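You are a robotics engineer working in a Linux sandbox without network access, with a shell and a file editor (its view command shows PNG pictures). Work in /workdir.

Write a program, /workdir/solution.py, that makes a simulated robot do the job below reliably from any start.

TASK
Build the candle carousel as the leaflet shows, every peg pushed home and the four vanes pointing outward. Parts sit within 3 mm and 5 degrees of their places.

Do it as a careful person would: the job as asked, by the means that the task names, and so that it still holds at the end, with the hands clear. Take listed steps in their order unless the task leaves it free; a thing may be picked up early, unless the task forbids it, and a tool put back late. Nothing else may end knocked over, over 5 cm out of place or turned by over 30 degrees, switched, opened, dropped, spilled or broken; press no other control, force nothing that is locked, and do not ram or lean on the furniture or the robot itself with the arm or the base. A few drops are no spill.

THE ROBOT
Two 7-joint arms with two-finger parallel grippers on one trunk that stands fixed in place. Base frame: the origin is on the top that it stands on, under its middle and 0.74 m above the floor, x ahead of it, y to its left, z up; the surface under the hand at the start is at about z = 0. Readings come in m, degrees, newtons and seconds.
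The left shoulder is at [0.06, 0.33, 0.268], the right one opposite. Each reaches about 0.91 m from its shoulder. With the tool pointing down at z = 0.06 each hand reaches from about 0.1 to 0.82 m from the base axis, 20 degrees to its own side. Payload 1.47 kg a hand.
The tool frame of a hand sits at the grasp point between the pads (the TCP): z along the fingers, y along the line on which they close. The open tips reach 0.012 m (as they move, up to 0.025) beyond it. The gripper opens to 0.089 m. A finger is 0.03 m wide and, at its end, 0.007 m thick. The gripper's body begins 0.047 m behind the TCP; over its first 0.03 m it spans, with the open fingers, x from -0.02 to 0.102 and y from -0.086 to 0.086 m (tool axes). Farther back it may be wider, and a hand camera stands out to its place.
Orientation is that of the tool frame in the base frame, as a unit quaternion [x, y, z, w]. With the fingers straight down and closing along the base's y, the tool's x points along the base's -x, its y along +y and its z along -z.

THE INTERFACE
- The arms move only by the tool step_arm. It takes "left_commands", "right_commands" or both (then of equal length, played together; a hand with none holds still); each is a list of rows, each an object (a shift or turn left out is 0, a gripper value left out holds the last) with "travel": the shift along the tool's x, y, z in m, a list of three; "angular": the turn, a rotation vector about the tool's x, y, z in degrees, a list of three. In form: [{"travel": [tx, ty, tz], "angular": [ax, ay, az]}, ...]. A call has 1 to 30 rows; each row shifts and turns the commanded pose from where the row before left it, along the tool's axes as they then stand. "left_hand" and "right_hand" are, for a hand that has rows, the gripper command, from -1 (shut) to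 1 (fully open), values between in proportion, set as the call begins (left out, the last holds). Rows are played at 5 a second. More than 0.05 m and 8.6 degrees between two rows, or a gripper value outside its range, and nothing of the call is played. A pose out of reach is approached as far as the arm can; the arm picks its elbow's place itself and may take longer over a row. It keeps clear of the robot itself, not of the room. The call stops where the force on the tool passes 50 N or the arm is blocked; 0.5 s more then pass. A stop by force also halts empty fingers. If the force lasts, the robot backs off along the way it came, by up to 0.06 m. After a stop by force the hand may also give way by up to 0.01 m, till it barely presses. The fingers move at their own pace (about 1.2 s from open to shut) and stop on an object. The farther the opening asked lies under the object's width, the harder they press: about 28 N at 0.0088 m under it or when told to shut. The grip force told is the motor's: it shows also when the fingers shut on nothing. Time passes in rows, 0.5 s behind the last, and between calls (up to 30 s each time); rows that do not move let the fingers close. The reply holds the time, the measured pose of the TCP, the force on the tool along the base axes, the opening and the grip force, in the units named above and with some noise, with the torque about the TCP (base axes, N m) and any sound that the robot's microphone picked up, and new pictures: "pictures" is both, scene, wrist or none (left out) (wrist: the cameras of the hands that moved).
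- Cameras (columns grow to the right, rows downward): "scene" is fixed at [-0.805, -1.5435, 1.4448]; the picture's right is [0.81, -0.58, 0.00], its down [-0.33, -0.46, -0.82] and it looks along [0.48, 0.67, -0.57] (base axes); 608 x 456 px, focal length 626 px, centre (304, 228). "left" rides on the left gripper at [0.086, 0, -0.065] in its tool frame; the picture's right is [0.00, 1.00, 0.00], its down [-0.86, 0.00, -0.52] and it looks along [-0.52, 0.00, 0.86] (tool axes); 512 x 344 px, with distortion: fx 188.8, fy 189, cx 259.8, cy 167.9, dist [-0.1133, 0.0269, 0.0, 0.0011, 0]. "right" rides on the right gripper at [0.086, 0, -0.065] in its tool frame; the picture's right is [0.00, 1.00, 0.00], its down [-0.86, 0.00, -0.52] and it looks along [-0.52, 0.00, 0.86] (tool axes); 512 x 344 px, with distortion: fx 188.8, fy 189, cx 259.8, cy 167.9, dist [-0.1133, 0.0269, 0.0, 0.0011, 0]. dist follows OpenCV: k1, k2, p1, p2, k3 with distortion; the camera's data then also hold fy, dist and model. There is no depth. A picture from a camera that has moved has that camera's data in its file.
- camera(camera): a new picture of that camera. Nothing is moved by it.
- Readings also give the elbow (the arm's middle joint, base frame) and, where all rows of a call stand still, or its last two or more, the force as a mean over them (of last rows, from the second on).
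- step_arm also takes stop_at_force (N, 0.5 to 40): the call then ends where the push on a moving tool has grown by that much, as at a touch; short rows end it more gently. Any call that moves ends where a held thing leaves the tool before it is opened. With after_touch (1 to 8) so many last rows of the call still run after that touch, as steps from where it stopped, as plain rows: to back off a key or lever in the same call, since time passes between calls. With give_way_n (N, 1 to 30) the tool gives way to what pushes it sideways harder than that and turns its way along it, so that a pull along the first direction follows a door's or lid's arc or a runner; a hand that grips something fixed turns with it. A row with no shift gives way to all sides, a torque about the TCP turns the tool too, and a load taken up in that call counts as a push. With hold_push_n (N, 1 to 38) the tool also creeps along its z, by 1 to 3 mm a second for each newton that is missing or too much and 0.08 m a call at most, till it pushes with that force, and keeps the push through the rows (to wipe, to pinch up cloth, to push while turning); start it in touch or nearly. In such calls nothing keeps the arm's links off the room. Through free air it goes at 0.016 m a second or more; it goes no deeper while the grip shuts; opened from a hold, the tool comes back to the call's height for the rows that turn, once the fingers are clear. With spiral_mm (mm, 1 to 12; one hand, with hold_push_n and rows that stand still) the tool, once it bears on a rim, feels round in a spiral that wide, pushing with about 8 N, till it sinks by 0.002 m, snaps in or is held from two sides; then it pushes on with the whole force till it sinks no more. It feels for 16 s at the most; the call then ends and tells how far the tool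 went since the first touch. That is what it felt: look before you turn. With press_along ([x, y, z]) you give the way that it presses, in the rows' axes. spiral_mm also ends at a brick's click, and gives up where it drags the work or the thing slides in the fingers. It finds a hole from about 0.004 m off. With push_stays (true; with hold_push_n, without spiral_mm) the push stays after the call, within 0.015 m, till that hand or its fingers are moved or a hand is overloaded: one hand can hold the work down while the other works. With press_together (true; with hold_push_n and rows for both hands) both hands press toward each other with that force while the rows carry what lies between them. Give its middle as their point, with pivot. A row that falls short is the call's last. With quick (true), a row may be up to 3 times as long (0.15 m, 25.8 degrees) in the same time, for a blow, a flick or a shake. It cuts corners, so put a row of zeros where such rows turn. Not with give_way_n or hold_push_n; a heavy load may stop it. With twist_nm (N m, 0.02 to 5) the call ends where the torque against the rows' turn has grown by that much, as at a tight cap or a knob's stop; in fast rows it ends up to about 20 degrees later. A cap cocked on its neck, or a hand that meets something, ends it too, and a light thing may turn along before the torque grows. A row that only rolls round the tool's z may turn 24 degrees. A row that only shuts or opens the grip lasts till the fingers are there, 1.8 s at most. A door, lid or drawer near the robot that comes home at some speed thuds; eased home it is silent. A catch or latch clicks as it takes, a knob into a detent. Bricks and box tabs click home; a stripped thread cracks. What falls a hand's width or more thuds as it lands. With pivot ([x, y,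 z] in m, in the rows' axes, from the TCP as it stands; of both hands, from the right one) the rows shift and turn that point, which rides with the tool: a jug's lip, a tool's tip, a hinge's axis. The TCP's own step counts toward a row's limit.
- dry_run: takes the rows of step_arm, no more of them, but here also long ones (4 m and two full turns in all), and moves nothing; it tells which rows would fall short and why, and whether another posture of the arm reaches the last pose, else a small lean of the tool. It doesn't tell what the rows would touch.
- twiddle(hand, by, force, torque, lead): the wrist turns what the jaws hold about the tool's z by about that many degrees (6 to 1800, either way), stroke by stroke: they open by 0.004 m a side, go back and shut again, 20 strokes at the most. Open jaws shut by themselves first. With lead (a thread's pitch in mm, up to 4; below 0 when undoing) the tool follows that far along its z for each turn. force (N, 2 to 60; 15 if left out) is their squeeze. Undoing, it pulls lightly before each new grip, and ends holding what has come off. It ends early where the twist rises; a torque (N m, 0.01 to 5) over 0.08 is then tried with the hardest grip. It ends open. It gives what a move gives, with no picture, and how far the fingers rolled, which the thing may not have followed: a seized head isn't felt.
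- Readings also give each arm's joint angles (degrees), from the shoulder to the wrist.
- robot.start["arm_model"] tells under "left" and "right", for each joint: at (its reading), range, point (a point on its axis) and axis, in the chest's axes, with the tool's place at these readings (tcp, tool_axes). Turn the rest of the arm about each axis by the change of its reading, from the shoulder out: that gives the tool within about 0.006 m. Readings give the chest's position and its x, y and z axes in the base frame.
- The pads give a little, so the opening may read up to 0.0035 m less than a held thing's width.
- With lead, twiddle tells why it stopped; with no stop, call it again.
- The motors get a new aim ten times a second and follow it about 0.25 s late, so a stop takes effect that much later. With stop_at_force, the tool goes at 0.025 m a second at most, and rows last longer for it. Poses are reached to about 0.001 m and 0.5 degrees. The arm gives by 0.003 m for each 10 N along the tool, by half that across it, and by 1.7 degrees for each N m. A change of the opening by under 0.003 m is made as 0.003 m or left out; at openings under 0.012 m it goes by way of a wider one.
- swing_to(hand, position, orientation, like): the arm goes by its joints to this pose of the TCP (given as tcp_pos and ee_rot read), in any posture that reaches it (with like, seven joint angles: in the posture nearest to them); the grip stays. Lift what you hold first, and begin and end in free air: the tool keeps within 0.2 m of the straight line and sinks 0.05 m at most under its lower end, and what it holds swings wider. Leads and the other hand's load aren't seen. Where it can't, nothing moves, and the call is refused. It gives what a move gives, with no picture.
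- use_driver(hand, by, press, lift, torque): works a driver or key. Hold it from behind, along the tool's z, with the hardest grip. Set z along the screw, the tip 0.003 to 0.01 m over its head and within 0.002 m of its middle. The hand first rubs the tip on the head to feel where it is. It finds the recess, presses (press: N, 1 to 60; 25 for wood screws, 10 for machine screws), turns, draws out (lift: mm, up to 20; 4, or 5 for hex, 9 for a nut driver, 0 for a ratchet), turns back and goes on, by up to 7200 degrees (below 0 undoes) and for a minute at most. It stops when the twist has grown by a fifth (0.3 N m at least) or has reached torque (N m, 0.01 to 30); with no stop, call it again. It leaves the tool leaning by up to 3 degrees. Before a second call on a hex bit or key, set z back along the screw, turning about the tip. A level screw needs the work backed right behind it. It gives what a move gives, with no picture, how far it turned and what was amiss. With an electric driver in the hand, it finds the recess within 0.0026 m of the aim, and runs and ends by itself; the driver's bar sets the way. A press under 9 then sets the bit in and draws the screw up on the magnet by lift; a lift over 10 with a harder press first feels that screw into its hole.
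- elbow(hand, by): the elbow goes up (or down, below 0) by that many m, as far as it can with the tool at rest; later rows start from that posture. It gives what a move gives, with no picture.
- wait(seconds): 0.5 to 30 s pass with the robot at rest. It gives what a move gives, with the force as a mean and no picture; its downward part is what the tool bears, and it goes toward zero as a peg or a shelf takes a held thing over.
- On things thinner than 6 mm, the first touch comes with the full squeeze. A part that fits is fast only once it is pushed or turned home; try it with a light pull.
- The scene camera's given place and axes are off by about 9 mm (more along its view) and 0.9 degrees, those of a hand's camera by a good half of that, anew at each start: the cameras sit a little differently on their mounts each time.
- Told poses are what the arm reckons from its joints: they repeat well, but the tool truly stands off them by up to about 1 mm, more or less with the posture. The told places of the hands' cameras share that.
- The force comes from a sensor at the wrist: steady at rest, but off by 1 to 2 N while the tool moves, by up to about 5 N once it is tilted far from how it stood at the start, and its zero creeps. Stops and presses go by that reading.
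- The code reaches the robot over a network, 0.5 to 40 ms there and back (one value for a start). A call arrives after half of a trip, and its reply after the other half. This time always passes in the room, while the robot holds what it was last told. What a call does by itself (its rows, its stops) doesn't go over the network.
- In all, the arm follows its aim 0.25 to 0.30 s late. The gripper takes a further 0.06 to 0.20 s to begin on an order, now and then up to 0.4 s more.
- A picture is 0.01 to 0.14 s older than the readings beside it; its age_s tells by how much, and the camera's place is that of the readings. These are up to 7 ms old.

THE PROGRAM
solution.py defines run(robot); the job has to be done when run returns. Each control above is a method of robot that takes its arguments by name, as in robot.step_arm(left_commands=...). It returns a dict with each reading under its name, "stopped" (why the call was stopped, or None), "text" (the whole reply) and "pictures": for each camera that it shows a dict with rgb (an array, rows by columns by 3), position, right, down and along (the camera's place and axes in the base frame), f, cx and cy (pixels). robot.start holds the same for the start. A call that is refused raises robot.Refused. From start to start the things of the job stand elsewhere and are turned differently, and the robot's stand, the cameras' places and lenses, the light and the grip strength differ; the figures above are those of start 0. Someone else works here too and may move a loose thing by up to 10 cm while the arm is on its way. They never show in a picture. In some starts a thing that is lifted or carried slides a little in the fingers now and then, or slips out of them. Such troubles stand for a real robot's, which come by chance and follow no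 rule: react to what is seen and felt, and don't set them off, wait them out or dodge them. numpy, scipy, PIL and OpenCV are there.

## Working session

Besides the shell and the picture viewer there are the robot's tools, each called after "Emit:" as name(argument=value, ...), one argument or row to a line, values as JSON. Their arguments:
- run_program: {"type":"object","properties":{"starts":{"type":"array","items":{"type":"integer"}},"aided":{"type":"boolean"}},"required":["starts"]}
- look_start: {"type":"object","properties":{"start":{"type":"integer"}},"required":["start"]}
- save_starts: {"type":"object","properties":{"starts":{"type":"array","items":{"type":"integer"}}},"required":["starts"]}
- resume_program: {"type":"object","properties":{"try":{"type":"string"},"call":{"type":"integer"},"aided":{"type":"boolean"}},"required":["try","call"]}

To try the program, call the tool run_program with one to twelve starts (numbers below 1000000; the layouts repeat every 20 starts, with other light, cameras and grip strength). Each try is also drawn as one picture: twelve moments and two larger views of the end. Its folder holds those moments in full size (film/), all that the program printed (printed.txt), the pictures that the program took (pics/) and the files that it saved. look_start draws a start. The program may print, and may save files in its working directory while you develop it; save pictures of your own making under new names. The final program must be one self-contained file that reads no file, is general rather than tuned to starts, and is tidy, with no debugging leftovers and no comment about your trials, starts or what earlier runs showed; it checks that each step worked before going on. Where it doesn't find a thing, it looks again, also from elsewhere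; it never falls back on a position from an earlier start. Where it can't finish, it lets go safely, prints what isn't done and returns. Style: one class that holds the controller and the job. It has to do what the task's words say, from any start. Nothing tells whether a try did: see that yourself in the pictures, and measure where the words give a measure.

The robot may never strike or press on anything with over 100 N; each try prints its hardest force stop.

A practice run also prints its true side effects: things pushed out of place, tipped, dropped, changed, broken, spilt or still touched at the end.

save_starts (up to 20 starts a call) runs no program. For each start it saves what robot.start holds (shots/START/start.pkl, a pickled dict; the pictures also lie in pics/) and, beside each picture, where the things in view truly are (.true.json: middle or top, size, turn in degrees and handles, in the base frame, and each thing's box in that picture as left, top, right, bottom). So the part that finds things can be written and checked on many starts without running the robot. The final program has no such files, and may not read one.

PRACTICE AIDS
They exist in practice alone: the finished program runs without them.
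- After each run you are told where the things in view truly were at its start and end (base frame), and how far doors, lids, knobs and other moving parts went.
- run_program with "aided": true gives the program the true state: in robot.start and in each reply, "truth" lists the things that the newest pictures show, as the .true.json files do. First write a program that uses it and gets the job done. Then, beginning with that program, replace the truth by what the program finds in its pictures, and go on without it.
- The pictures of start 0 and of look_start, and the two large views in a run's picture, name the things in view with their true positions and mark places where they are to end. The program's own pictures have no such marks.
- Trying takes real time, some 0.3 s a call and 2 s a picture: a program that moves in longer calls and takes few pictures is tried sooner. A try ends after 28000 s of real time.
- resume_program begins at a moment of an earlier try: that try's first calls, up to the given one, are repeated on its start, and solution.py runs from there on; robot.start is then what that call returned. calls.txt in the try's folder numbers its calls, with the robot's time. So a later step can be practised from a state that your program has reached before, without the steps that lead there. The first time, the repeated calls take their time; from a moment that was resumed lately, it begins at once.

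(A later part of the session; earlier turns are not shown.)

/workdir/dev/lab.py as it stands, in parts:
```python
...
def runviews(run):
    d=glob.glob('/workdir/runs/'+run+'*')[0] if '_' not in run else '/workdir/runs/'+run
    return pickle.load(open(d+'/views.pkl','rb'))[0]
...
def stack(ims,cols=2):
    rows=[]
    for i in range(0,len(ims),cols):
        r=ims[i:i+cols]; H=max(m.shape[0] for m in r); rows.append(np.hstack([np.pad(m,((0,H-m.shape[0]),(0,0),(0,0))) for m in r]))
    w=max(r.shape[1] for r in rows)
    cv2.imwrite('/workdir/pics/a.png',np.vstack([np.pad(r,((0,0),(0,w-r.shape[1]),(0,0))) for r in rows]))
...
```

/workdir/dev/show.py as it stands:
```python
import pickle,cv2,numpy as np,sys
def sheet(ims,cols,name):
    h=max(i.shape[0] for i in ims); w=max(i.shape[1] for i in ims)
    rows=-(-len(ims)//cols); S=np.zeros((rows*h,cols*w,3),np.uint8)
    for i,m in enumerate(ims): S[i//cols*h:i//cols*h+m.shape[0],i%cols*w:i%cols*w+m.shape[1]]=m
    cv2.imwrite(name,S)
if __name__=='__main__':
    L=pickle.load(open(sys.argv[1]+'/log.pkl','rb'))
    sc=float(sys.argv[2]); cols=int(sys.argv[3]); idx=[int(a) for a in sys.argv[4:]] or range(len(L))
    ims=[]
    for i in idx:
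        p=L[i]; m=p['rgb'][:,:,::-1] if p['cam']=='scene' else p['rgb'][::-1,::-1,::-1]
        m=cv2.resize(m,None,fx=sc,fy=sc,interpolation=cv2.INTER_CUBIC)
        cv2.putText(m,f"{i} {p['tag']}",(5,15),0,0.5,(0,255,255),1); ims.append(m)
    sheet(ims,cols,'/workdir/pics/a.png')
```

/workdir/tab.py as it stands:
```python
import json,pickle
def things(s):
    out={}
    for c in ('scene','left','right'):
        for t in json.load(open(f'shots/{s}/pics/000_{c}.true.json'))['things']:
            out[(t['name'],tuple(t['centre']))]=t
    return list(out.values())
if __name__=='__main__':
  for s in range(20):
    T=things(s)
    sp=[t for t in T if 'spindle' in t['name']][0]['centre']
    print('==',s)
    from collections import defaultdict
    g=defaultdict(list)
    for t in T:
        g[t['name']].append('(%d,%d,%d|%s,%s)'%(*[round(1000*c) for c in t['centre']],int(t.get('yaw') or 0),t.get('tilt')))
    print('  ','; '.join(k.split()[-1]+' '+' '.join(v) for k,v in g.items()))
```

```bash
cd /workdir && cat dev/hook.py dev/lab.py dev/sim.py dev/s3.py dev/s4.py dev/q5.py dev/q6.py dev/ed.py dev/v.py dev/lg.sh
```

```text
import os,time,pickle,traceback,re
try:
    import threadpoolctl; threadpoolctl.threadpool_limits(1)
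except Exception: pass
cv2.setNumThreads(1)
np.set_printoptions(precision=1,suppress=True,linewidth=200,floatmode='fixed')
LOG=open('log.txt','w',buffering=1); G=Record(t=0,truth={},views=[],depth=0,job=None,dry=0)
NAMES={'carousel base':'base','tree spindle':'spindle','turned pillar':'pillar','yoke bar':'yoke','rotor hub':'hub','wooden vane':'vane','carousel candle':'candle','parts board':'board'}
MID=dict(base=(0,0,15.5),spindle=(0,0,90),pillar=(0,0,69),yoke=(0,0,8),hub=(0,0,10),vane=(42.5,0,1.5),candle=(0,0,37.5),board=(0,0,14))
def log(*a): print('%6.1f %5.1f'%(G.t,time.process_time()),' '*G.depth,*a,file=LOG)
def versus(t,pose=None):
    pose=t.pose if pose is None else pose
    c=carry(pose,MID[t.kind.name]); o=[x for x in G.truth or [] if NAMES.get(x['name'])==t.kind.name]
    s=f"{t.kind.name} {c.round().astype(int)} yaw {heading(pose[:3,0]):.0f} tilt {lean(pose):.1f}"
    if o:
        x=min(o,key=lambda x:np.linalg.norm(np.array(x['centre'])*1000-c)); s+=f" err {c-np.array(x['centre'])*1000} true {x.get('yaw') or 0:.0f}/{x.get('tilt') or 0:.1f}"
    return s+" sc %.2f n %.0f c %.2f"%(getattr(t,'score',-1),getattr(t,'shown',-1),getattr(t,'colour',-1))
def brief(p): 
    return f"{p[:3,3].round().astype(int)} yaw {heading(-p[:3,0]):.0f} tilt {180-lean(p):.0f}"
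def snap(t): return dict(kind=t.kind.name,pose=t.pose,held=t.held,home=t.home)
def state(j): return dict(things=[snap(t) for t in j.things],surveyed=getattr(j.things[1],'surveyed',None) if j.things else None,surveys=j.surveys,hands=[dict(mount=h.mount,offset=h.offset,pose=h.pose,opening=h.opening,roll=h.roll,calibrated=h.calibrated,load=h.load and snap(h.load),site=getattr(h,'site',None),gripped=getattr(h,'gripped',None),grasp=h.load and [g is h.grasp for g in h.load.kind.grasps].index(True)) for h in j.hands])
def unsnap(d):
    t=make_thing(KINDS[d['kind']],d['pose'],d['held']); t.home=d['home']; return t
def restore(j,s):
    j.things=[unsnap(d) for d in s['things']]; j.surveys=s['surveys']
    if j.things: j.things[1].surveyed=s['surveyed']
    for h,d in zip(j.hands,s['hands']):
        h.mount,h.offset,h.calibrated,h.site=d['mount'],d['offset'],d['calibrated'],d['site']; h.pose=h.told@h.offset; h.gripped=d.get('gripped',d['load'] and d['load']['pose'])
        h.tries=0; h.load=d['load'] and unsnap(d['load']); h.grasp=h.load and h.load.kind.grasps[d['grasp']]
class Spy:
    def __init__(s,r): s.r=r; s.start=r.start; s.Refused=r.Refused; s.n=0
    def __getattr__(s,name):
        def call(**kw):
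            s.n+=1; rep=getattr(s.r,name)(**kw); G.t=rep.get('t',G.t); G.rep=rep
            if rep.get('truth'): G.truth=rep['truth']
            if name=='dry_run':
                G.dry+=1
                if 'every row' not in rep['text']: log('dry',rep['text'][:230].replace('\n',' '))
            else:
                o=[l for l in rep['text'].split('\n') if not(l.split(':')[0].split('_')[0] in('left','right','t','truth') or 'joints allow' in l or l.startswith('hardest press') or l.startswith(('chest','pictures','the force is')))]
                if o: log('NOTE',' | '.join(o)[:300])
            return rep
        return call
def wrapm(name,before=None,after=None):
    f=getattr(CarouselBuilder,name)
    def g(self,*a,**k):
        if before: before(self,*a,**k)
        G.depth+=1
        try: r=f(self,*a,**k)
        except Exception as e:
            G.depth-=1
            if not getattr(e,'told',0): e.told=1; log('!!',name,repr(e))
            raise
        G.depth-=1
        if after: after(self,r,*a,**k)
        return r
    setattr(CarouselBuilder,name,g)
def after_look(j,v,h):
    p=G.rep['pictures'][h.name]; v.index=len(G.views)
    G.views.append(dict(png=cv2.imencode('.png',np.asarray(p['rgb']),[cv2.IMWRITE_PNG_COMPRESSION,1])[1],tool=v.tool,lens=v.lens,opening=v.opening,hand=j.hands.index(h) if 0 else int(h.side<0),state=state(j),truth=G.truth,call=j.robot.n)); log('look',v.index,h.name,brief(h.pose))
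wrapm('look',after=after_look)
def after_survey(j,r):
    log('mounts',*[to_twist(inverse(MOUNT)@h.mount) for h in j.hands])
    for t in j.things: log('  ',versus(t),'HOME'*bool(t.home))
wrapm('survey',lambda j:log('survey'),after_survey)
def mark(j,what):
    log('==',what,'call',j.robot.n); G.marks[j.robot.n]=state(j)
G.marks={}
wrapm('pick',lambda j,k:mark(j,'pick '+k.name))
wrapm('deliver',lambda j,h:mark(j,'deliver '+h.name))
wrapm('plan_pick',after=lambda j,r,k:log('plan',r and (r.hand.name,brief(r.pose),'site',r.grasp.site.round().tolist(),'w',r.grasp.width,r.opening,'ho',r.grasp.handovers,'cost %.1f'%r.cost),'dry',G.dry))
wrapm('seat',lambda j,h,p:log('seat',brief(p.pose),'cost %.1f'%p.cost),lambda j,r,h,p:log('seated',versus(j.things[-1])))
wrapm('plan_meeting',after=lambda j,r,g,t:log('meeting',r and (brief(r.pose),brief(r.pose@t.pose),'cost %.1f %.1f'%(r.cost,t.cost))))
wrapm('take',after=lambda j,r,h,t,p,o:log('took w %.1f'%h.opening,'F',h.force))
wrapm('true_rotor',lambda j:mark(j,'true'),lambda j,r:log('truing',r))
wrapm('set_down',lambda j,h:log('set_down'))
def b_load(j,h,v): G.was=h.load.pose
wrapm('sight_load',b_load,lambda j,r,h,v:log('load',versus(G.best,h.pose@h.load.pose),'moved',to_twist(shift(*-carry(G.was,h.site))@h.load.pose@inverse(G.was)@shift(*carry(G.was,h.site)))))
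wrapm('sight_carousel',after=lambda j,r,*a:log('sight',' ; '.join(versus(t) for t in j.things if t.kind.name=='base' or t.home and t.kind.name in('spindle','hub'))))
def b_feed(j,h,goal,*a): G.trace=[]; G.goal=goal; G.f0=h.force; G.tip=np.zeros(3)
def b_settle(j,h,goal,tip=np.zeros(3)): G.tip=tip; G.n0=j.robot.n
def a_settle(j,r,h,goal,*a):
    if G.goal is not None: G.trace.append('[%d:%.1f,%.1f]'%(j.robot.n-G.n0,*carry(turn('z',-heading(G.goal[:3,0])),carry(h.pose,G.tip)-carry(G.goal,G.tip))[:2]))
wrapm('settle',b_settle,a_settle)
def a_feed(j,r,h,goal,*a): log('feed',r,' '.join(G.trace)); G.goal=None
G.goal=None
wrapm('feed',b_feed,a_feed)
_play=CarouselBuilder.play
def play(j,h,poses,rest=1,**k):
    r=_play(j,h,poses,rest,**k)
    if G.goal is not None:
        d=carry(h.pose,G.tip)-carry(G.goal,G.tip); f=h.force-G.f0; R=turn('z',-heading(G.goal[:3,0])); d=carry(R,d); f=carry(R,f)
        if np.abs(f).max()>.9: G.trace.append('(%.1f,%.1f,%.1f|%.1f,%.1f,%.1f)'%(*d,*f))
    elif len(poses) and apart(h.pose,poses[-1])[0]>2: log('residual',apart(h.pose,poses[-1]))
    return r
CarouselBuilder.play=play
_conv=convincing
def convincing(t):
    r=_conv(t); G.best=t
    if t and hasattr(t,'kind') and not t.held and (G.depth<=2 and G.inpick or not r and t.colour>.4): log('seen' if r else 'unconvincing',versus(t))
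    return r
G.inpick=0
wrapm('take',lambda j,*a:setattr(G,'inpick',1),lambda j,*a:setattr(G,'inpick',0))
def run(robot):
    global MOST_SETBACKS
    spy=Spy(robot); j=G.job=CarouselBuilder(spy); env=dict(globals(),j=j,spy=spy)
    try:
        for part in HOOK.split(';'):
            if part.startswith('most='): MOST_SETBACKS=int(part[5:])
            if part.startswith('from='):
                r,n=part[5:].split(':'); restore(j,pickle.load(open(f'/workdir/runs/{r}/views.pkl','rb'))[1][int(n)]); spy.n=int(n)
                sv=j.survey; j.survey=lambda: setattr(j,'survey',sv); rc=j.recover; j.recover=lambda: setattr(j,'recover',rc)
            if part.startswith('exec='): exec(open('/workdir/dev/'+part[5:]).read(),env)
        j.build()
    except SystemExit: pass
    except Exception: traceback.print_exc(file=LOG); print(traceback.format_exc()[-600:])
    finally:
        log('end calls',spy.n,'views',len(G.views)); pickle.dump((G.views,G.marks),open('views.pkl','wb'))
import os; os.environ['OMP_NUM_THREADS']='1'; os.environ['OPENBLAS_NUM_THREADS']='1'
import pickle,glob,time,json,sys
for f in sorted(glob.glob('/workdir/src/[a-g]*.py')): exec(compile(open(f).read(),f,'exec'))
from show import sheet
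np.set_printoptions(precision=2,suppress=True,linewidth=170)
def load(run): return pickle.load(open('/workdir/runs/'+run+'/log.pkl','rb'))
def camrec(x=None):
    m=MOUNT.copy()
    if x is not None: m=shift(*x[:3])@m@from_twist(np.r_[0,0,0,x[3:]])
    return Record(mount=m)
def raw_view(p,cam):
    u,_,v=np.linalg.svd(np.array([p['right'],p['down'],p['along']]).T); T=np.eye(4); T[:3,:3]=u@v; T[:3,3]=np.array(p['position'])*1000
    return Record(image=p['rgb'].astype(np.float32)/255,rgb=p['rgb'],lens=(p['f'],p['fy'],p['cx'],p['cy'],*p['dist']),tool=T@inverse(MOUNT),slack=np.eye(4),camera=cam,opening=1000*p.get('width',.089),looks=read_colours(p['rgb']))
COL=[(128,128,128),(255,255,255),(255,128,0),(0,255,255),(255,0,255),(0,255,0),(0,0,255),(0,200,255),(255,255,0),(255,0,128),(200,200,200),(50,50,50)]
def overlay(view,things,s=3,box=None,only=None,flip=True):
    m=cv2.resize(view.rgb[:,:,::-1],None,fx=s,fy=s,interpolation=cv2.INTER_CUBIC); allp=[]
    for k,t in enumerate(things):
        if only is not None and not any(t is o for o in only): continue
        e=visible_edges(view,things,k,5000)
        if not len(e.points): continue
        px=project(view,carry(in_camera(view,t),e.points)); allp.append(px)
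        for p,w in zip(px,e.sides): cv2.circle(m,tuple(np.int32(((p+.5)*s-.5)*16)),12,(0,255,255) if w[0]!=w[1] else (255,0,255),-1,cv2.LINE_AA,4)
    if box=='auto' and allp:
        p=np.vstack(allp); box=(*np.maximum(p.min(0)-12,0),*(p.max(0)+12))
    if box is not None and box!='auto': b=np.int32(np.array(box)*s); m=m[b[1]:b[3],b[0]:b[2]]
    return m[::-1,::-1].copy() if flip else m

def paint(v):
    k=list(COLOURS); c=np.array([(0,0,0),(235,235,235),(170,110,60),(100,190,240),(30,50,130),(0,200,0),(0,0,255),(0,140,160),(255,120,255),(90,0,90),(0,0,0),(0,0,0)],float)
    return np.uint8(np.einsum('khw,kc->hwc',v.looks[k]/255,c[k]))[::-1,::-1].copy()

NAMES={'carousel base':'base','tree spindle':'spindle','turned pillar':'pillar','yoke bar':'yoke','rotor hub':'hub','wooden vane':'vane','carousel candle':'candle','parts board':'board'}
MID=dict(base=(0,0,15.5),spindle=(0,0,90),pillar=(0,0,69),yoke=(0,0,8),hub=(0,0,10),vane=(42.5,0,1.5),candle=(0,0,37.5),board=(0,0,14))
def truths(L):
    out={}
    for p in L:
        for t in p['truth'] or []:
            if 'centre' in t: out[(t['name'],tuple(np.round(t['centre'],2)))]=t
    return list(out.values())
def versus(t,TR):
    c=carry(t.pose,MID[t.kind.name]); o=[x for x in TR if NAMES.get(x['name'])==t.kind.name]
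    if not o: return 'no truth'
    x=min(o,key=lambda x:np.linalg.norm(np.array(x['centre'])*1000-c))
    return f"{t.kind.name} {c.round(0)} err {(c-np.array(x['centre'])*1000).round(1)} yaw {heading(t.pose[:3,0]):.0f}/{x['yaw']:.0f} tilt {lean(t.pose):.0f}/{x['tilt']:.0f} sc {t.score:.2f} n {t.shown:.0f}"

def unsnap(d):
    t=make_thing(KINDS[d['kind']],d['pose'],d['held']); t.home=d['home']; return t
def runviews(run):
    d=glob.glob('/workdir/runs/'+run+'*')[0] if '_' not in run else '/workdir/runs/'+run
    return pickle.load(open(d+'/views.pkl','rb'))[0]
def getview(V,k,after=False):
    """view k, the things then (or at the next view), the load"""
    d=V[k]; s=V[min(k+after,len(V)-1)]['state']; h=s['hands'][d['hand']]
    rgb=cv2.imdecode(d['png'],cv2.IMREAD_COLOR)
    v=make_view(rgb,d['lens'],d['tool'],Record(mount=h['mount']),d['opening']); v.rgb=rgb; v.truth=d['truth']; v.site=h['site']
    return v,[unsnap(x) for x in s['things']],h['load'] and unsnap(h['load'])
def getjob(V,k):
    d=V[k]; s=d['state']; j=CarouselBuilder.__new__(CarouselBuilder); j.note=lambda r:None; CarouselBuilder.__init__(j,Record(start=None))
    j.things=[unsnap(x) for x in s['things']]
    if j.things: j.things[1].surveyed=s['surveyed']
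    for h,x in zip(j.hands,s['hands']):
        for key in x:
            if key not in('load','grasp'): setattr(h,key,x[key])
        h.gripped=x.get('gripped',x['load'] and x['load']['pose']); h.load=x['load'] and unsnap(x['load']); h.grasp=h.load and h.load.kind.grasps[min(x['grasp'],len(h.load.kind.grasps)-1)]
    h=j.hands[d['hand']]; rgb=cv2.imdecode(d['png'],cv2.IMREAD_COLOR)
    v=make_view(rgb,d['lens'],d['tool'],h,d['opening']); v.rgb=rgb; v.truth=d['truth']
    return j,h,v
def stack(ims,cols=2):
    rows=[]
    for i in range(0,len(ims),cols):
        r=ims[i:i+cols]; H=max(m.shape[0] for m in r); rows.append(np.hstack([np.pad(m,((0,H-m.shape[0]),(0,0),(0,0))) for m in r]))
    w=max(r.shape[1] for r in rows)
    cv2.imwrite('/workdir/pics/a.png',np.vstack([np.pad(r,((0,0),(0,w-r.shape[1]),(0,0))) for r in rows]))
class FakeRobot:
    start=None; Refused=KeyError; n=0
    def dry_run(s,**k): s.n+=1; return dict(text='every row is in reach')
def markjob(run,call,parked=True):
    s=pickle.load(open('/workdir/runs/'+run+'/views.pkl','rb'))[1][call]
    j=CarouselBuilder.__new__(CarouselBuilder); j.note=lambda r:None; CarouselBuilder.__init__(j,FakeRobot())
    j.things=[unsnap(x) for x in s['things']]; j.things[1].surveyed=s['surveyed']
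    for h,x in zip(j.hands,s['hands']):
        for key in x:
            if key not in('load','grasp'): setattr(h,key,x[key])
        h.load=x['load'] and unsnap(x['load']); h.grasp=h.load and h.load.kind.grasps[min(x['grasp'],len(h.load.kind.grasps)-1)]
        if parked: h.pose=shift(230, 440 * h.side, 390) @ turn("z", 130 * h.side) @ DOWN; h.roll=0
        h.told=h.pose@inverse(h.offset)
    return j
def brief(p): return f"{p[:3,3].round().astype(int)} yaw {heading(-p[:3,0]):.0f} tilt {180-lean(p):.0f}"
# planning only: the whole job from stored first surveys
from lab import *
import lab
S=pickle.load(open('states.pkl','rb')); verbose='-v' in sys.argv
def tl(p): return '%.0f'%(180-lean(p))
for k in [int(a) for a in sys.argv[1:] if a[0]!='-'] or sorted(S):
    j=CarouselBuilder.__new__(CarouselBuilder); j.note=lambda r:None; CarouselBuilder.__init__(j,FakeRobot())
    j.things=[unsnap(x) for x in S[k]]; out=[]; t0=time.process_time()
    if '-vanes' in sys.argv:
        for n in ORDER[:-1]:
            for t in j.all(n): t.pose=j.free_seats(t.kind)[0].pose; t.home=True
    def move(h,pose): h.pose=h.told=pose
    def play(h,poses,rest=1,**kw):
        if len(poses): move(h,poses[-1])
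    j.play=play
    for h in j.hands: h.roll=0; h.opening=89; move(h,shift(230, 440 * h.side, 390) @ turn("z", 130 * h.side) @ DOWN)
    try:
      while j.undone():
        kind=KINDS[j.undone()[0]]
        for h in j.hands: j.park(h)
        p=j.plan_pick(kind)
        if p is None: out.append('NO PLAN '+kind.name); pickle.dump([dict(kind=t.kind.name,pose=t.pose,held=False,home=t.home) for t in j.things],open(f'/tmp/dead{k}.pkl','wb')); break
        h=p.hand; s=f"{kind.name[:2]}{h.name[0].upper()}{tl(p.pose)}{'s'*bool(p.grasp.skew)}"
        if verbose: print(kind.name,h.name,brief(p.pose),p.grasp.site,p.opening,'%.1f'%p.cost)
        h.opening=p.opening; j.travel(h,backed(p.pose))
        j.things=[t for t in j.things if t is not p.thing]; h.load=make_thing(kind,inverse(p.grasp.hold)@p.grasp.pose@inverse(p.pose)@p.thing.pose,True); h.grasp=p.grasp; h.opening=p.grasp.width
        move(h,shift(z=60)@p.pose)
        while h.grasp.handovers:
            j.prospects={}; tk=j.plan_taking_over(h,h.load,h.grasp); m=tk and j.plan_meeting(h,tk)
            if not m: raise RuntimeError(s+' NO MEETING')
            j.travel(h,m.pose); g=h; h=j.other(g); h.opening=tk.opening; j.travel(h,backed(m.pose@tk.pose)); move(h,m.pose@tk.pose)
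            h.load=make_thing(kind,inverse(tk.pose)@g.load.pose,True); h.grasp=tk.grasp; h.opening=h.grasp.width; g.load=None; move(g,backed(g.pose)); j.park(g); s+='[x%.0f]>H%.0f'%(g.grasp.site[0],m.cost)
        st=j.plan_seating(h,h.load,h.grasp)
        if not st: out.append(s+' NO SEAT'); break
        if verbose: print('   seat',brief(st.pose),'%.1f'%st.cost)
        j.travel(h,shift(z=kind.entry+kind.hover)@st.pose@shift(y=kind.aside))
        t=make_thing(kind,st.pose@h.load.pose); t.home=True; j.things.append(t); h.load=None; move(h,backed(st.pose)); h.opening=89 if crowding(j.obstacles(h),[h.pose],89,6) is not None else 25
        out.append(s+'/%s:%.0f'%(tl(st.pose),p.cost))
    except RuntimeError as e: out.append(repr(e))
    print(k,' '.join(out),'cpu %.0f'%(time.process_time()-t0),flush=True)
# the job's first survey, offline
from lab import *
import lab
def survey_views(run):
    j=CarouselBuilder.__new__(CarouselBuilder); j.note=lambda r:None; CarouselBuilder.__init__(j,Record(start=None)); views=[]
    if os.path.exists(f'/workdir/runs/{run}/log.pkl'):
        L=load(run)[:8]
        for p in L:
            T=shift(*1000*np.array(p['position'])); T[:3,:3]=np.array([p['right'],p['down'],p['along']]).T
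            v=make_view(p['rgb'],(p['f'],p['fy'],p['cx'],p['cy'],*p['dist']),rigid(T)@inverse(MOUNT),j.hands[p['cam']=='right'],89); v.rgb=p['rgb']; views.append(v)
    else:
        L=runviews(run)[:8]
        for d in L:
            rgb=cv2.imdecode(d['png'],1); v=make_view(rgb,d['lens'],d['tool'],j.hands[d['hand']],d['opening']); v.rgb=rgb; views.append(v)
    return j,views,[x for d in L for x in d['truth'] or [] if 'centre' in x]
if __name__=='__main__':
  verbose=sys.argv[1]=='-v'
  for run in sys.argv[1+verbose:]:
    j,views,TR=survey_views(run); t0=time.time()
    j.find_board_and_base(views); t1=time.time()
    if verbose:
        _tp=lab.try_pose
        def tp(*a,**k):
            t=_tp(*a,**k); print('%.1f'%(time.time()-t1),'g',heading(a[3][:3,0]).round(),lean(a[3]).round(),versus(t,TR),'c %.2f m %.0f'%(t.colour,t.merit)); return t
        lab.try_pose=tp
    j.find_parts(views)
    print('==',run,'t %.0f %.0f'%(t1-t0,time.time()-t1),'missing',[n for n in ORDER if j.missing(KINDS[n])],'min sc %.2f c %.2f'%(min(t.score for t in j.things),min(t.colour for t in j.things[1:])),flush=True)
    for t in j.things[1:]:
        c=carry(t.pose,MID[t.kind.name]); e=min([np.linalg.norm(c-1000*np.array(x['centre'])) for x in TR if NAMES.get(x['name'])==t.kind.name] or [99])
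        if e>3.5 or t.score<.55 or t.kind.name=='vane' and lean(t.pose)>5: print('   ',versus(t,TR),'c %.2f'%t.colour,flush=True)
# store first surveys as states
from s3 import *
out=pickle.load(open('states.pkl','rb')) if os.path.exists('states.pkl') else {}
for run in sys.argv[1:]:
    k=int(run.split('start')[1])%20
    j,views,TR=survey_views(run); j.find_board_and_base(views); j.find_parts(views)
    out[k]=[dict(kind=t.kind.name,pose=t.pose,held=False,home=t.home) for t in j.things]; print(k,len(out[k]),flush=True)
    pickle.dump(out,open('states.pkl','wb'))
from lab import *
import lab
for k in map(int,sys.argv[1:]):
    j=CarouselBuilder.__new__(CarouselBuilder); j.note=lambda r:None; CarouselBuilder.__init__(j,FakeRobot())
    j.things=[unsnap(x) for x in pickle.load(open(f'/tmp/dead{k}.pkl','rb'))]
    kind=KINDS[j.undone()[0]]; seat=j.free_seats(kind)[0]; names=['stand','beyond']+[t.kind.name for t in j.things]
    print(k,'seat',seat.foot.round(),heading(seat.pose[:3,0]).round())
    for g in [g for g in kind.grasps if g.final and g.cost<1]:
      for sym in kind.symmetries[::3]:
        pose=seat.pose@sym@g.pose
        if lean(g.pose@DOWN)>31: continue
        hover = shift(z=kind.entry + kind.hover) @ pose
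        way = withdrawal(pose) + line(pose, hover, 15, 10)
        tips,body=hand_points(g.width+8)
        r=[(n,round(room([o],way,tips),1),round(room([o],way,body),1)) for n,o in zip(names,j.obstacles())]
        print('  ',brief(pose),[(n,float(a),float(b)) for n,a,b in r if a<1 or b<6])
from lab import *
import lab
for k in map(int,sys.argv[1:]):
    j=CarouselBuilder.__new__(CarouselBuilder); j.note=lambda r:None; CarouselBuilder.__init__(j,FakeRobot())
    for h in j.hands: h.roll=0; h.opening=89; h.pose=h.told=shift(230, 440 * h.side, 390) @ turn("z", 130 * h.side) @ DOWN
    j.things=[unsnap(x) for x in pickle.load(open(f'/tmp/dead{k}.pkl','rb'))]
    kind=KINDS[j.undone()[0]]
    for t in [t for t in j.all(kind.name) if not t.home]:
      names=['stand','beyond']+[x.kind.name for x in j.things if x is not t]+['self']
      print(k,t.pose[:3,3].round(),'axis',t.pose[:3,0],'up',t.pose[:3,2],'seat',[heading(s.pose[:3,0]).round() for s in j.free_seats(kind)])
      floor = carry(t.pose, t.model.points)[:, 2].min(); rows=[]
      for g,poses in grasp_options(t,kind.grasps,floor-5):
        for pose in poses[poses[:,2,2]<-.35]:
          tips,body=hand_points(max(g.width+8,13)); way=withdrawal(pose)
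          r=[(n,round(room([o],way,tips),1),round(room([o],way,body),1)) for n,o in zip(names,j.obstacles(but=t)+[(t.model,t.pose)])]
          o=Record(pose=pose,grasp=g); c=grasp_cost(j.obstacles(but=t),t.model,t.pose,o); s=''
          if c is not None:
              L=make_thing(kind,inverse(g.pose),True); tk=g.handovers and j.plan_taking_over(j.hands[1],L,g,but=t); s='c %.0f take %s strain %.0f %.0f route %s'%(c,tk and round(tk.cost),*[strain(h,pose[None])[0] for h in j.hands],[j.route(h,backed(pose),j.obstacles(),o.opening) is not None for h in j.hands])
          rows.append((-min(min(a-1,b-4) for n,a,b in r),f"{brief(pose)} {g.site.round()} {[(n,float(a),float(b)) for n,a,b in r if a<1 or b<6]} {s}"))
      for r in sorted(rows)[:14]: print('  ',r[1])
def sub(f,a,b):
    f='/workdir/'+f; s=open(f).read(); assert s.count(a)==1,(s.count(a),f,a); open(f,'w').write(s.replace(a,b))
def between(f,a,b,new):
    f='/workdir/'+f; s=open(f).read(); assert s.count(a)==1,(s.count(a),a); i=s.index(a); j=s.index(b,i+1); open(f,'w').write(s[:i]+new+s[j:])
G='src/g_job.py'
C='src/c_parts.py'; D='src/d_see.py'; F='src/e_find.py'; P='src/f_plan.py'
# python3 v.py RUN k[:x0,y0,x1,y1][+] ... ; raw + overlay (+: after the job's fits)
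from lab import *
V=runviews(sys.argv[1]); ims=[]; os.system('rm -f /workdir/pics/a.png')
for a in sys.argv[2:]:
    after=a.endswith('+'); a=a.rstrip('+')
    k,_,b=a.partition(':'); j,h,v=getjob(V,int(k)); box=tuple(map(int,b.split(','))) if b else None
    L=[h.load] if h.load else []
    if after:
        if L: j.sight_load(h,v)
        j.sight_carousel(v,L)
    s=1.25 if box is None else min(640/(box[2]-box[0]),480/(box[3]-box[1]))
    ims.append(overlay(v,[],s,box)); ims.append(overlay(v,j.things+L,s,box))
stack(ims)
#!/bin/bash
# lg.sh RUN [from_t] [to_t] [width] [exclude]
awk -v a=${2:-0} -v b=${3:-99999} '$1>=a && $1<=b' /workdir/runs/$1/log.txt | grep -Ev "${5:-XXXX}" | grep -v "NOTE hardest" | sed -E -e 's/ +/ /g' -e 's/\[ /[/g' | cut -c1-${4:-220}
```

```bash
cd /workdir/dev && timeout 500 python3 s3.py -v 021_start212 2>&1 | grep -E "vane|==" | cut -c1-170
```

```text
2.4 g -90.0 4.0 vane [ 264. -203.   27.] err [83.9 41.7  9.1] yaw -91/139 tilt 4/83 sc 0.06 n 247 c 0.17 m -726
2.5 g -90.0 4.0 vane [ 327. -203.   27.] err [-58.4  -0.4  -0.6] yaw -88/-90 tilt 4/3 sc 0.05 n 289 c 0.14 m -806
2.6 g -90.0 4.0 vane [ 385. -204.   28.] err [-0.4 -0.8 -0. ] yaw -90/-90 tilt 3/3 sc 0.91 n 296 c 0.98 m 733
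2.8 g -90.0 4.0 vane [ 445. -204.   28.] err [-0.3 -0.8  0.2] yaw -90/-90 tilt 3/3 sc 0.87 n 276 c 0.98 m 710
23.2 g 180.0 90.0 vane [ 324. -116.   25.] err [-0.1 -1.   0.5] yaw -180/-180 tilt 75/77 sc 0.79 n 309 c 0.95 m 546
23.3 g 180.0 61.0 vane [ 324. -116.   24.] err [-0.1 -1.1  0.5] yaw -180/-180 tilt 75/77 sc 0.79 n 307 c 0.95 m 547
23.4 g 180.0 90.0 vane [ 324. -116.   25.] err [-0.1 -1.1  0.5] yaw -180/-180 tilt 75/77 sc 0.79 n 309 c 0.95 m 546
23.6 g 0.0 32.0 vane [ 381. -119.    4.] err [ 56.7  -3.7 -19.8] yaw 7/-180 tilt 46/77 sc 0.43 n 103 c 0.83 m 78
23.7 g 15.0 148.0 vane [ 382. -112.   10.] err [ 57.9   2.9 -13.6] yaw 10/-180 tilt 137/77 sc 0.41 n 108 c 0.85 m 83
23.9 g 45.0 150.0 vane [376. -99.  14.] err [52.  15.7 -9.5] yaw 38/-180 tilt 147/77 sc 0.27 n 120 c 0.60 m -21
24.1 g -45.0 150.0 vane [ 175. -251.   24.] err [-4.8 -6.4  6.2] yaw -43/139 tilt 150/83 sc 0.33 n 272 c 0.64 m -56
24.2 g -45.0 148.0 vane [ 176. -252.   26.] err [-4.3 -6.8  7.9] yaw -43/139 tilt 150/83 sc 0.30 n 271 c 0.62 m -83
24.3 g -45.0 32.0 vane [ 181. -249.   21.] err [ 1.2 -4.3  2.6] yaw -46/139 tilt 30/83 sc 0.30 n 261 c 0.64 m -65
24.5 g -165.0 119.0 vane [ 454. -394.   50.] err [   9.1 -191.4   22.3] yaw -156/-90 tilt 121/3 sc 0.39 n 220 c 0.74 m 138
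24.6 g -165.0 119.0 vane [ 433. -388.   56.] err [ -12.4 -185.    28.4] yaw -161/-90 tilt 128/3 sc 0.32 n 231 c 0.66 m 91
24.7 g -165.0 60.0 vane [ 456. -393.   40.] err [  10.8 -190.    11.6] yaw -167/-90 tilt 62/3 sc 0.32 n 217 c 0.69 m 56
24.8 g -15.0 119.0 vane [109. 444.  46.] err [-215.4  558.5   21.9] yaw -10/-180 tilt 121/77 sc 0.42 n 130 c 0.80 m 178
24.9 g 180.0 12.0 vane [119. 440.  51.] err [-204.8  555.2   26.9] yaw -176/-180 tilt 14/77 sc 0.46 n 147 c 0.84 m 163
24.9 g 0.0 119.0 vane [129. 430.  57.] err [-195.3  545.4   33.5] yaw 2/-180 tilt 117/77 sc 0.39 n 164 c 0.74 m 134
25.1 g -180.0 75.0 vane [ 324. -116.   24.] err [-0.1 -1.1  0.4] yaw -180/-180 tilt 75/77 sc 0.87 n 340 c 0.96 m 751
25.2 g -180.0 45.0 vane [ 324. -116.   24.] err [-0.1 -1.1  0.3] yaw -180/-180 tilt 75/77 sc 0.87 n 341 c 0.96 m 751
25.3 g -180.0 16.0 vane [ 323. -119.   19.] err [-0.6 -3.5 -5. ] yaw 179/-180 tilt 10/77 sc 0.58 n 362 c 0.80 m 427
25.4 g -180.0 16.0 vane [ 323. -119.   21.] err [-0.6 -3.9 -3.1] yaw 179/-180 tilt 8/77 sc 0.58 n 323 c 0.80 m 426
25.5 g -180.0 45.0 vane [ 324. -123.   18.] err [-0.2 -7.9 -5.8] yaw -180/-180 tilt 52/77 sc 0.50 n 212 c 0.89 m 214
25.6 g -180.0 75.0 vane [ 324. -124.   27.] err [-0.  -9.   2.9] yaw 180/-180 tilt 97/77 sc 0.55 n 277 c 0.93 m 476
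25.7 g -180.0 105.0 vane [ 324. -124.   27.] err [ 0.  -9.2  2.6] yaw -180/-180 tilt 105/77 sc 0.78 n 340 c 0.92 m 638
25.8 g -180.0 135.0 vane [ 324. -124.   27.] err [ 0.  -9.2  2.6] yaw -180/-180 tilt 105/77 sc 0.78 n 340 c 0.92 m 639
25.9 g -180.0 164.0 vane [ 324. -120.   27.] err [ 0.1 -4.8  2.6] yaw 179/-180 tilt 169/77 sc 0.55 n 386 c 0.79 m 390
26.0 g -180.0 164.0 vane [ 324. -119.   28.] err [-0.1 -3.9  4.2] yaw 178/-180 tilt 175/77 sc 0.55 n 345 c 0.80 m 401
26.1 g -180.0 135.0 vane [ 323. -116.   23.] err [-0.8 -1.5 -0.9] yaw -180/-180 tilt 128/77 sc 0.58 n 220 c 0.93 m 271
26.2 g -180.0 105.0 vane [ 324. -116.   27.] err [ 0.  -0.8  3. ] yaw 179/-180 tilt 85/77 sc 0.65 n 274 c 0.97 m 560
30.1 g 135.0 90.0 vane [ 178. -247.   18.] err [-1.7 -1.5 -0.5] yaw 139/139 tilt 81/83 sc 0.65 n 275 c 0.79 m 226
30.2 g -45.0 150.0 vane [ 175. -251.   24.] err [-4.8 -6.4  6.2] yaw -43/139 tilt 150/83 sc 0.33 n 272 c 0.64 m -56
30.3 g -45.0 30.0 vane [ 178. -249.   15.] err [-2.1 -3.6 -2.6] yaw -42/139 tilt 30/83 sc 0.38 n 259 c 0.66 m -13
30.5 g -165.0 30.0 vane [ 450. -395.   45.] err [   5.5 -191.9   17.4] yaw -155/-90 tilt 25/3 sc 0.33 n 228 c 0.70 m 149
30.6 g 0.0 119.0 vane [ 457. -389.   57.] err [  12.  -186.5   28.8] yaw 2/-90 tilt 125/3 sc 0.38 n 207 c 0.71 m 134
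30.7 g -165.0 119.0 vane [ 454. -394.   50.] err [   9.1 -191.4   22.3] yaw -156/-90 tilt 121/3 sc 0.39 n 220 c 0.74 m 138
30.9 g -165.0 119.0 vane [116. 439.  48.] err [-207.8  554.4   23.6] yaw -167/-180 tilt 135/77 sc 0.47 n 149 c 0.86 m 285
31.0 g -165.0 90.0 vane [118. 437.  43.] err [-206.2  552.5   19. ] yaw -170/-180 tilt 84/77 sc 0.41 n 158 c 0.83 m 254
31.0 g 180.0 119.0 vane [103. 439.  50.] err [-221.4  553.6   25.7] yaw -179/-180 tilt 124/77 sc 0.36 n 123 c 0.87 m 244
31.2 g -165.0 119.0 vane [ 428. -388.   56.] err [ -17.2 -185.2   28.4] yaw -163/-90 tilt 129/3 sc 0.32 n 233 c 0.65 m 77
31.3 g 0.0 0.0 vane [ 415. -396.   42.] err [  30.  -192.8   14.5] yaw -4/-90 tilt 5/3 sc 0.34 n 193 c 0.66 m 47
31.4 g -165.0 90.0 vane [ 416. -396.   55.] err [ -28.5 -192.8   27.1] yaw -168/-90 tilt 83/3 sc 0.37 n 170 c 0.72 m 84
31.5 g 180.0 90.0 vane [ 96. 442.  40.] err [-228.   557.3   15.8] yaw 180/-180 tilt 91/77 sc 0.43 n 118 c 0.87 m 252
31.6 g -165.0 90.0 vane [ 95. 444.  40.] err [-229.2  559.5   15.6] yaw -163/-180 tilt 74/77 sc 0.40 n 120 c 0.87 m 224
31.6 g 180.0 60.0 vane [ 99. 442.  49.] err [-225.4  557.    25.1] yaw 176/-180 tilt 61/77 sc 0.42 n 124 c 0.86 m 186
31.7 g -167.0 135.0 vane [117. 440.  48.] err [-206.6  554.8   24. ] yaw -168/-180 tilt 138/77 sc 0.47 n 164 c 0.86 m 279
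31.8 g -167.0 164.0 vane [118. 443.  49.] err [-206.5  557.8   25.2] yaw -169/-180 tilt 161/77 sc 0.45 n 149 c 0.84 m 221
31.8 g -167.0 162.0 vane [116. 445.  49.] err [-207.5  559.9   24.5] yaw -166/-180 tilt 161/77 sc 0.42 n 149 c 0.76 m 61
31.9 g -167.0 134.0 vane [117. 445.  47.] err [-207.2  560.4   23.1] yaw -169/-180 tilt 136/77 sc 0.41 n 149 c 0.83 m 131
31.9 g -167.0 104.0 vane [116. 447.  44.] err [-207.8  561.6   20.5] yaw -163/-180 tilt 101/77 sc 0.38 n 156 c 0.83 m 244
32.0 g -167.0 74.0 vane [116. 447.  42.] err [-208.5  561.7   17.7] yaw -162/-180 tilt 78/77 sc 0.40 n 200 c 0.82 m 250
32.0 g -167.0 45.0 vane [116. 445.  41.] err [-208.4  560.3   17.4] yaw -167/-180 tilt 41/77 sc 0.47 n 151 c 0.86 m 279
32.0 g -167.0 16.0 vane [115. 445.  40.] err [-208.7  560.2   16. ] yaw -168/-180 tilt 21/77 sc 0.46 n 147 c 0.86 m 230
32.1 g -167.0 18.0 vane [116. 442.  40.] err [-208.1  557.2   15.9] yaw -166/-180 tilt 20/77 sc 0.44 n 146 c 0.77 m 69
32.1 g -167.0 46.0 vane [117. 440.  41.] err [-206.8  554.6   17.3] yaw -170/-180 tilt 44/77 sc 0.44 n 140 c 0.84 m 145
32.2 g -167.0 76.0 vane [118. 438.  43.] err [-206.   552.7   18.8] yaw -169/-180 tilt 82/77 sc 0.41 n 161 c 0.83 m 253
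32.2 g -167.0 106.0 vane [118. 438.  45.] err [-206.   553.2   20.8] yaw -169/-180 tilt 116/77 sc 0.37 n 173 c 0.83 m 243
== 021_start212 t 6 32 missing ['vane'] min sc 0.58 c 0.81
    vane [ 324. -116.   24.] err [-0.1 -1.1  0.3] yaw -180/-180 tilt 75/77 sc 0.87 n 341 c 0.96
```

```bash
cd /workdir/dev && timeout 500 python3 sim.py -vanes -v 1 2>&1 | tail -20; python3 ../tab.py | head -40
```

```text
vane right [ 274 -222   58] yaw -90 tilt 3 [10.   0.   5.6] 30 8.2
   seat [208 -25 233] yaw 152 tilt 0 1.9
vane right [ 334 -222   58] yaw -90 tilt 3 [10.   0.   5.6] 30 11.9
   seat [220 -63 233] yaw -118 tilt 0 6.0
vane right [ 394 -222   58] yaw -90 tilt 3 [10.   0.   5.6] 30 10.0
   seat [258 -52 233] yaw -28 tilt 0 3.2
vane left [ 179 -262   47] yaw 111 tilt 16 [20.   0.   5.6] 29.2 67.0
1 vaR3/0:8 vaR3/0:12 vaR3/0:10 RuntimeError('the left hand has no free way') cpu 13Traceback (most recent call last):
  File "/workdir/dev/../tab.py", line 10, in <module>
    T=things(s)
  File "/workdir/dev/../tab.py", line 5, in things
    for t in json.load(open(f'shots/{s}/pics/000_{c}.true.json'))['things']:
                       ~~~~^^^^^^^^^^^^^^^^^^^^^^^^^^^^^^^^^^^^^
FileNotFoundError: [Errno 2] No such file or directory: 'shots/0/pics/000_scene.true.json'
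```

```bash
cd /workdir && ls shots | head -30; ls shots/* | head; ls runs | tail -15; ls runs/021_start212 runs/021_start212/film | head -50; cd dev && timeout 100 python3 - <<'E'
from lab import *
V=runviews('021_start212')
stack([cv2.imdecode(V[k]['png'],1)[::-1,::-1,::-1] for k in range(8)],3)
E
```

```text
0
1
10
11
12
13
14
15
16
17
18
19
2
3
4
5
6
7
8
9
shots/0:
pics
start.pkl

shots/1:
pics
start.pkl

shots/10:
pics
020_start1
020_start5
020_start7
021_start200
021_start201
021_start202
021_start204
021_start206
021_start209
021_start211
021_start212
021_start214
021_start217
021_start218
021_start219
runs/021_start212:
calls.txt
film
film.png
log.txt
pics
printed.txt
solution.py
views.pkl

runs/021_start212/film:
00_0s.png
01_36s.png
02_89s.png
03_129s.png
04_181s.png
05_228s.png
06_323s.png
07_406s.png
08_562s.png
09_768s.png
10_851s.png
11_977s.png
```

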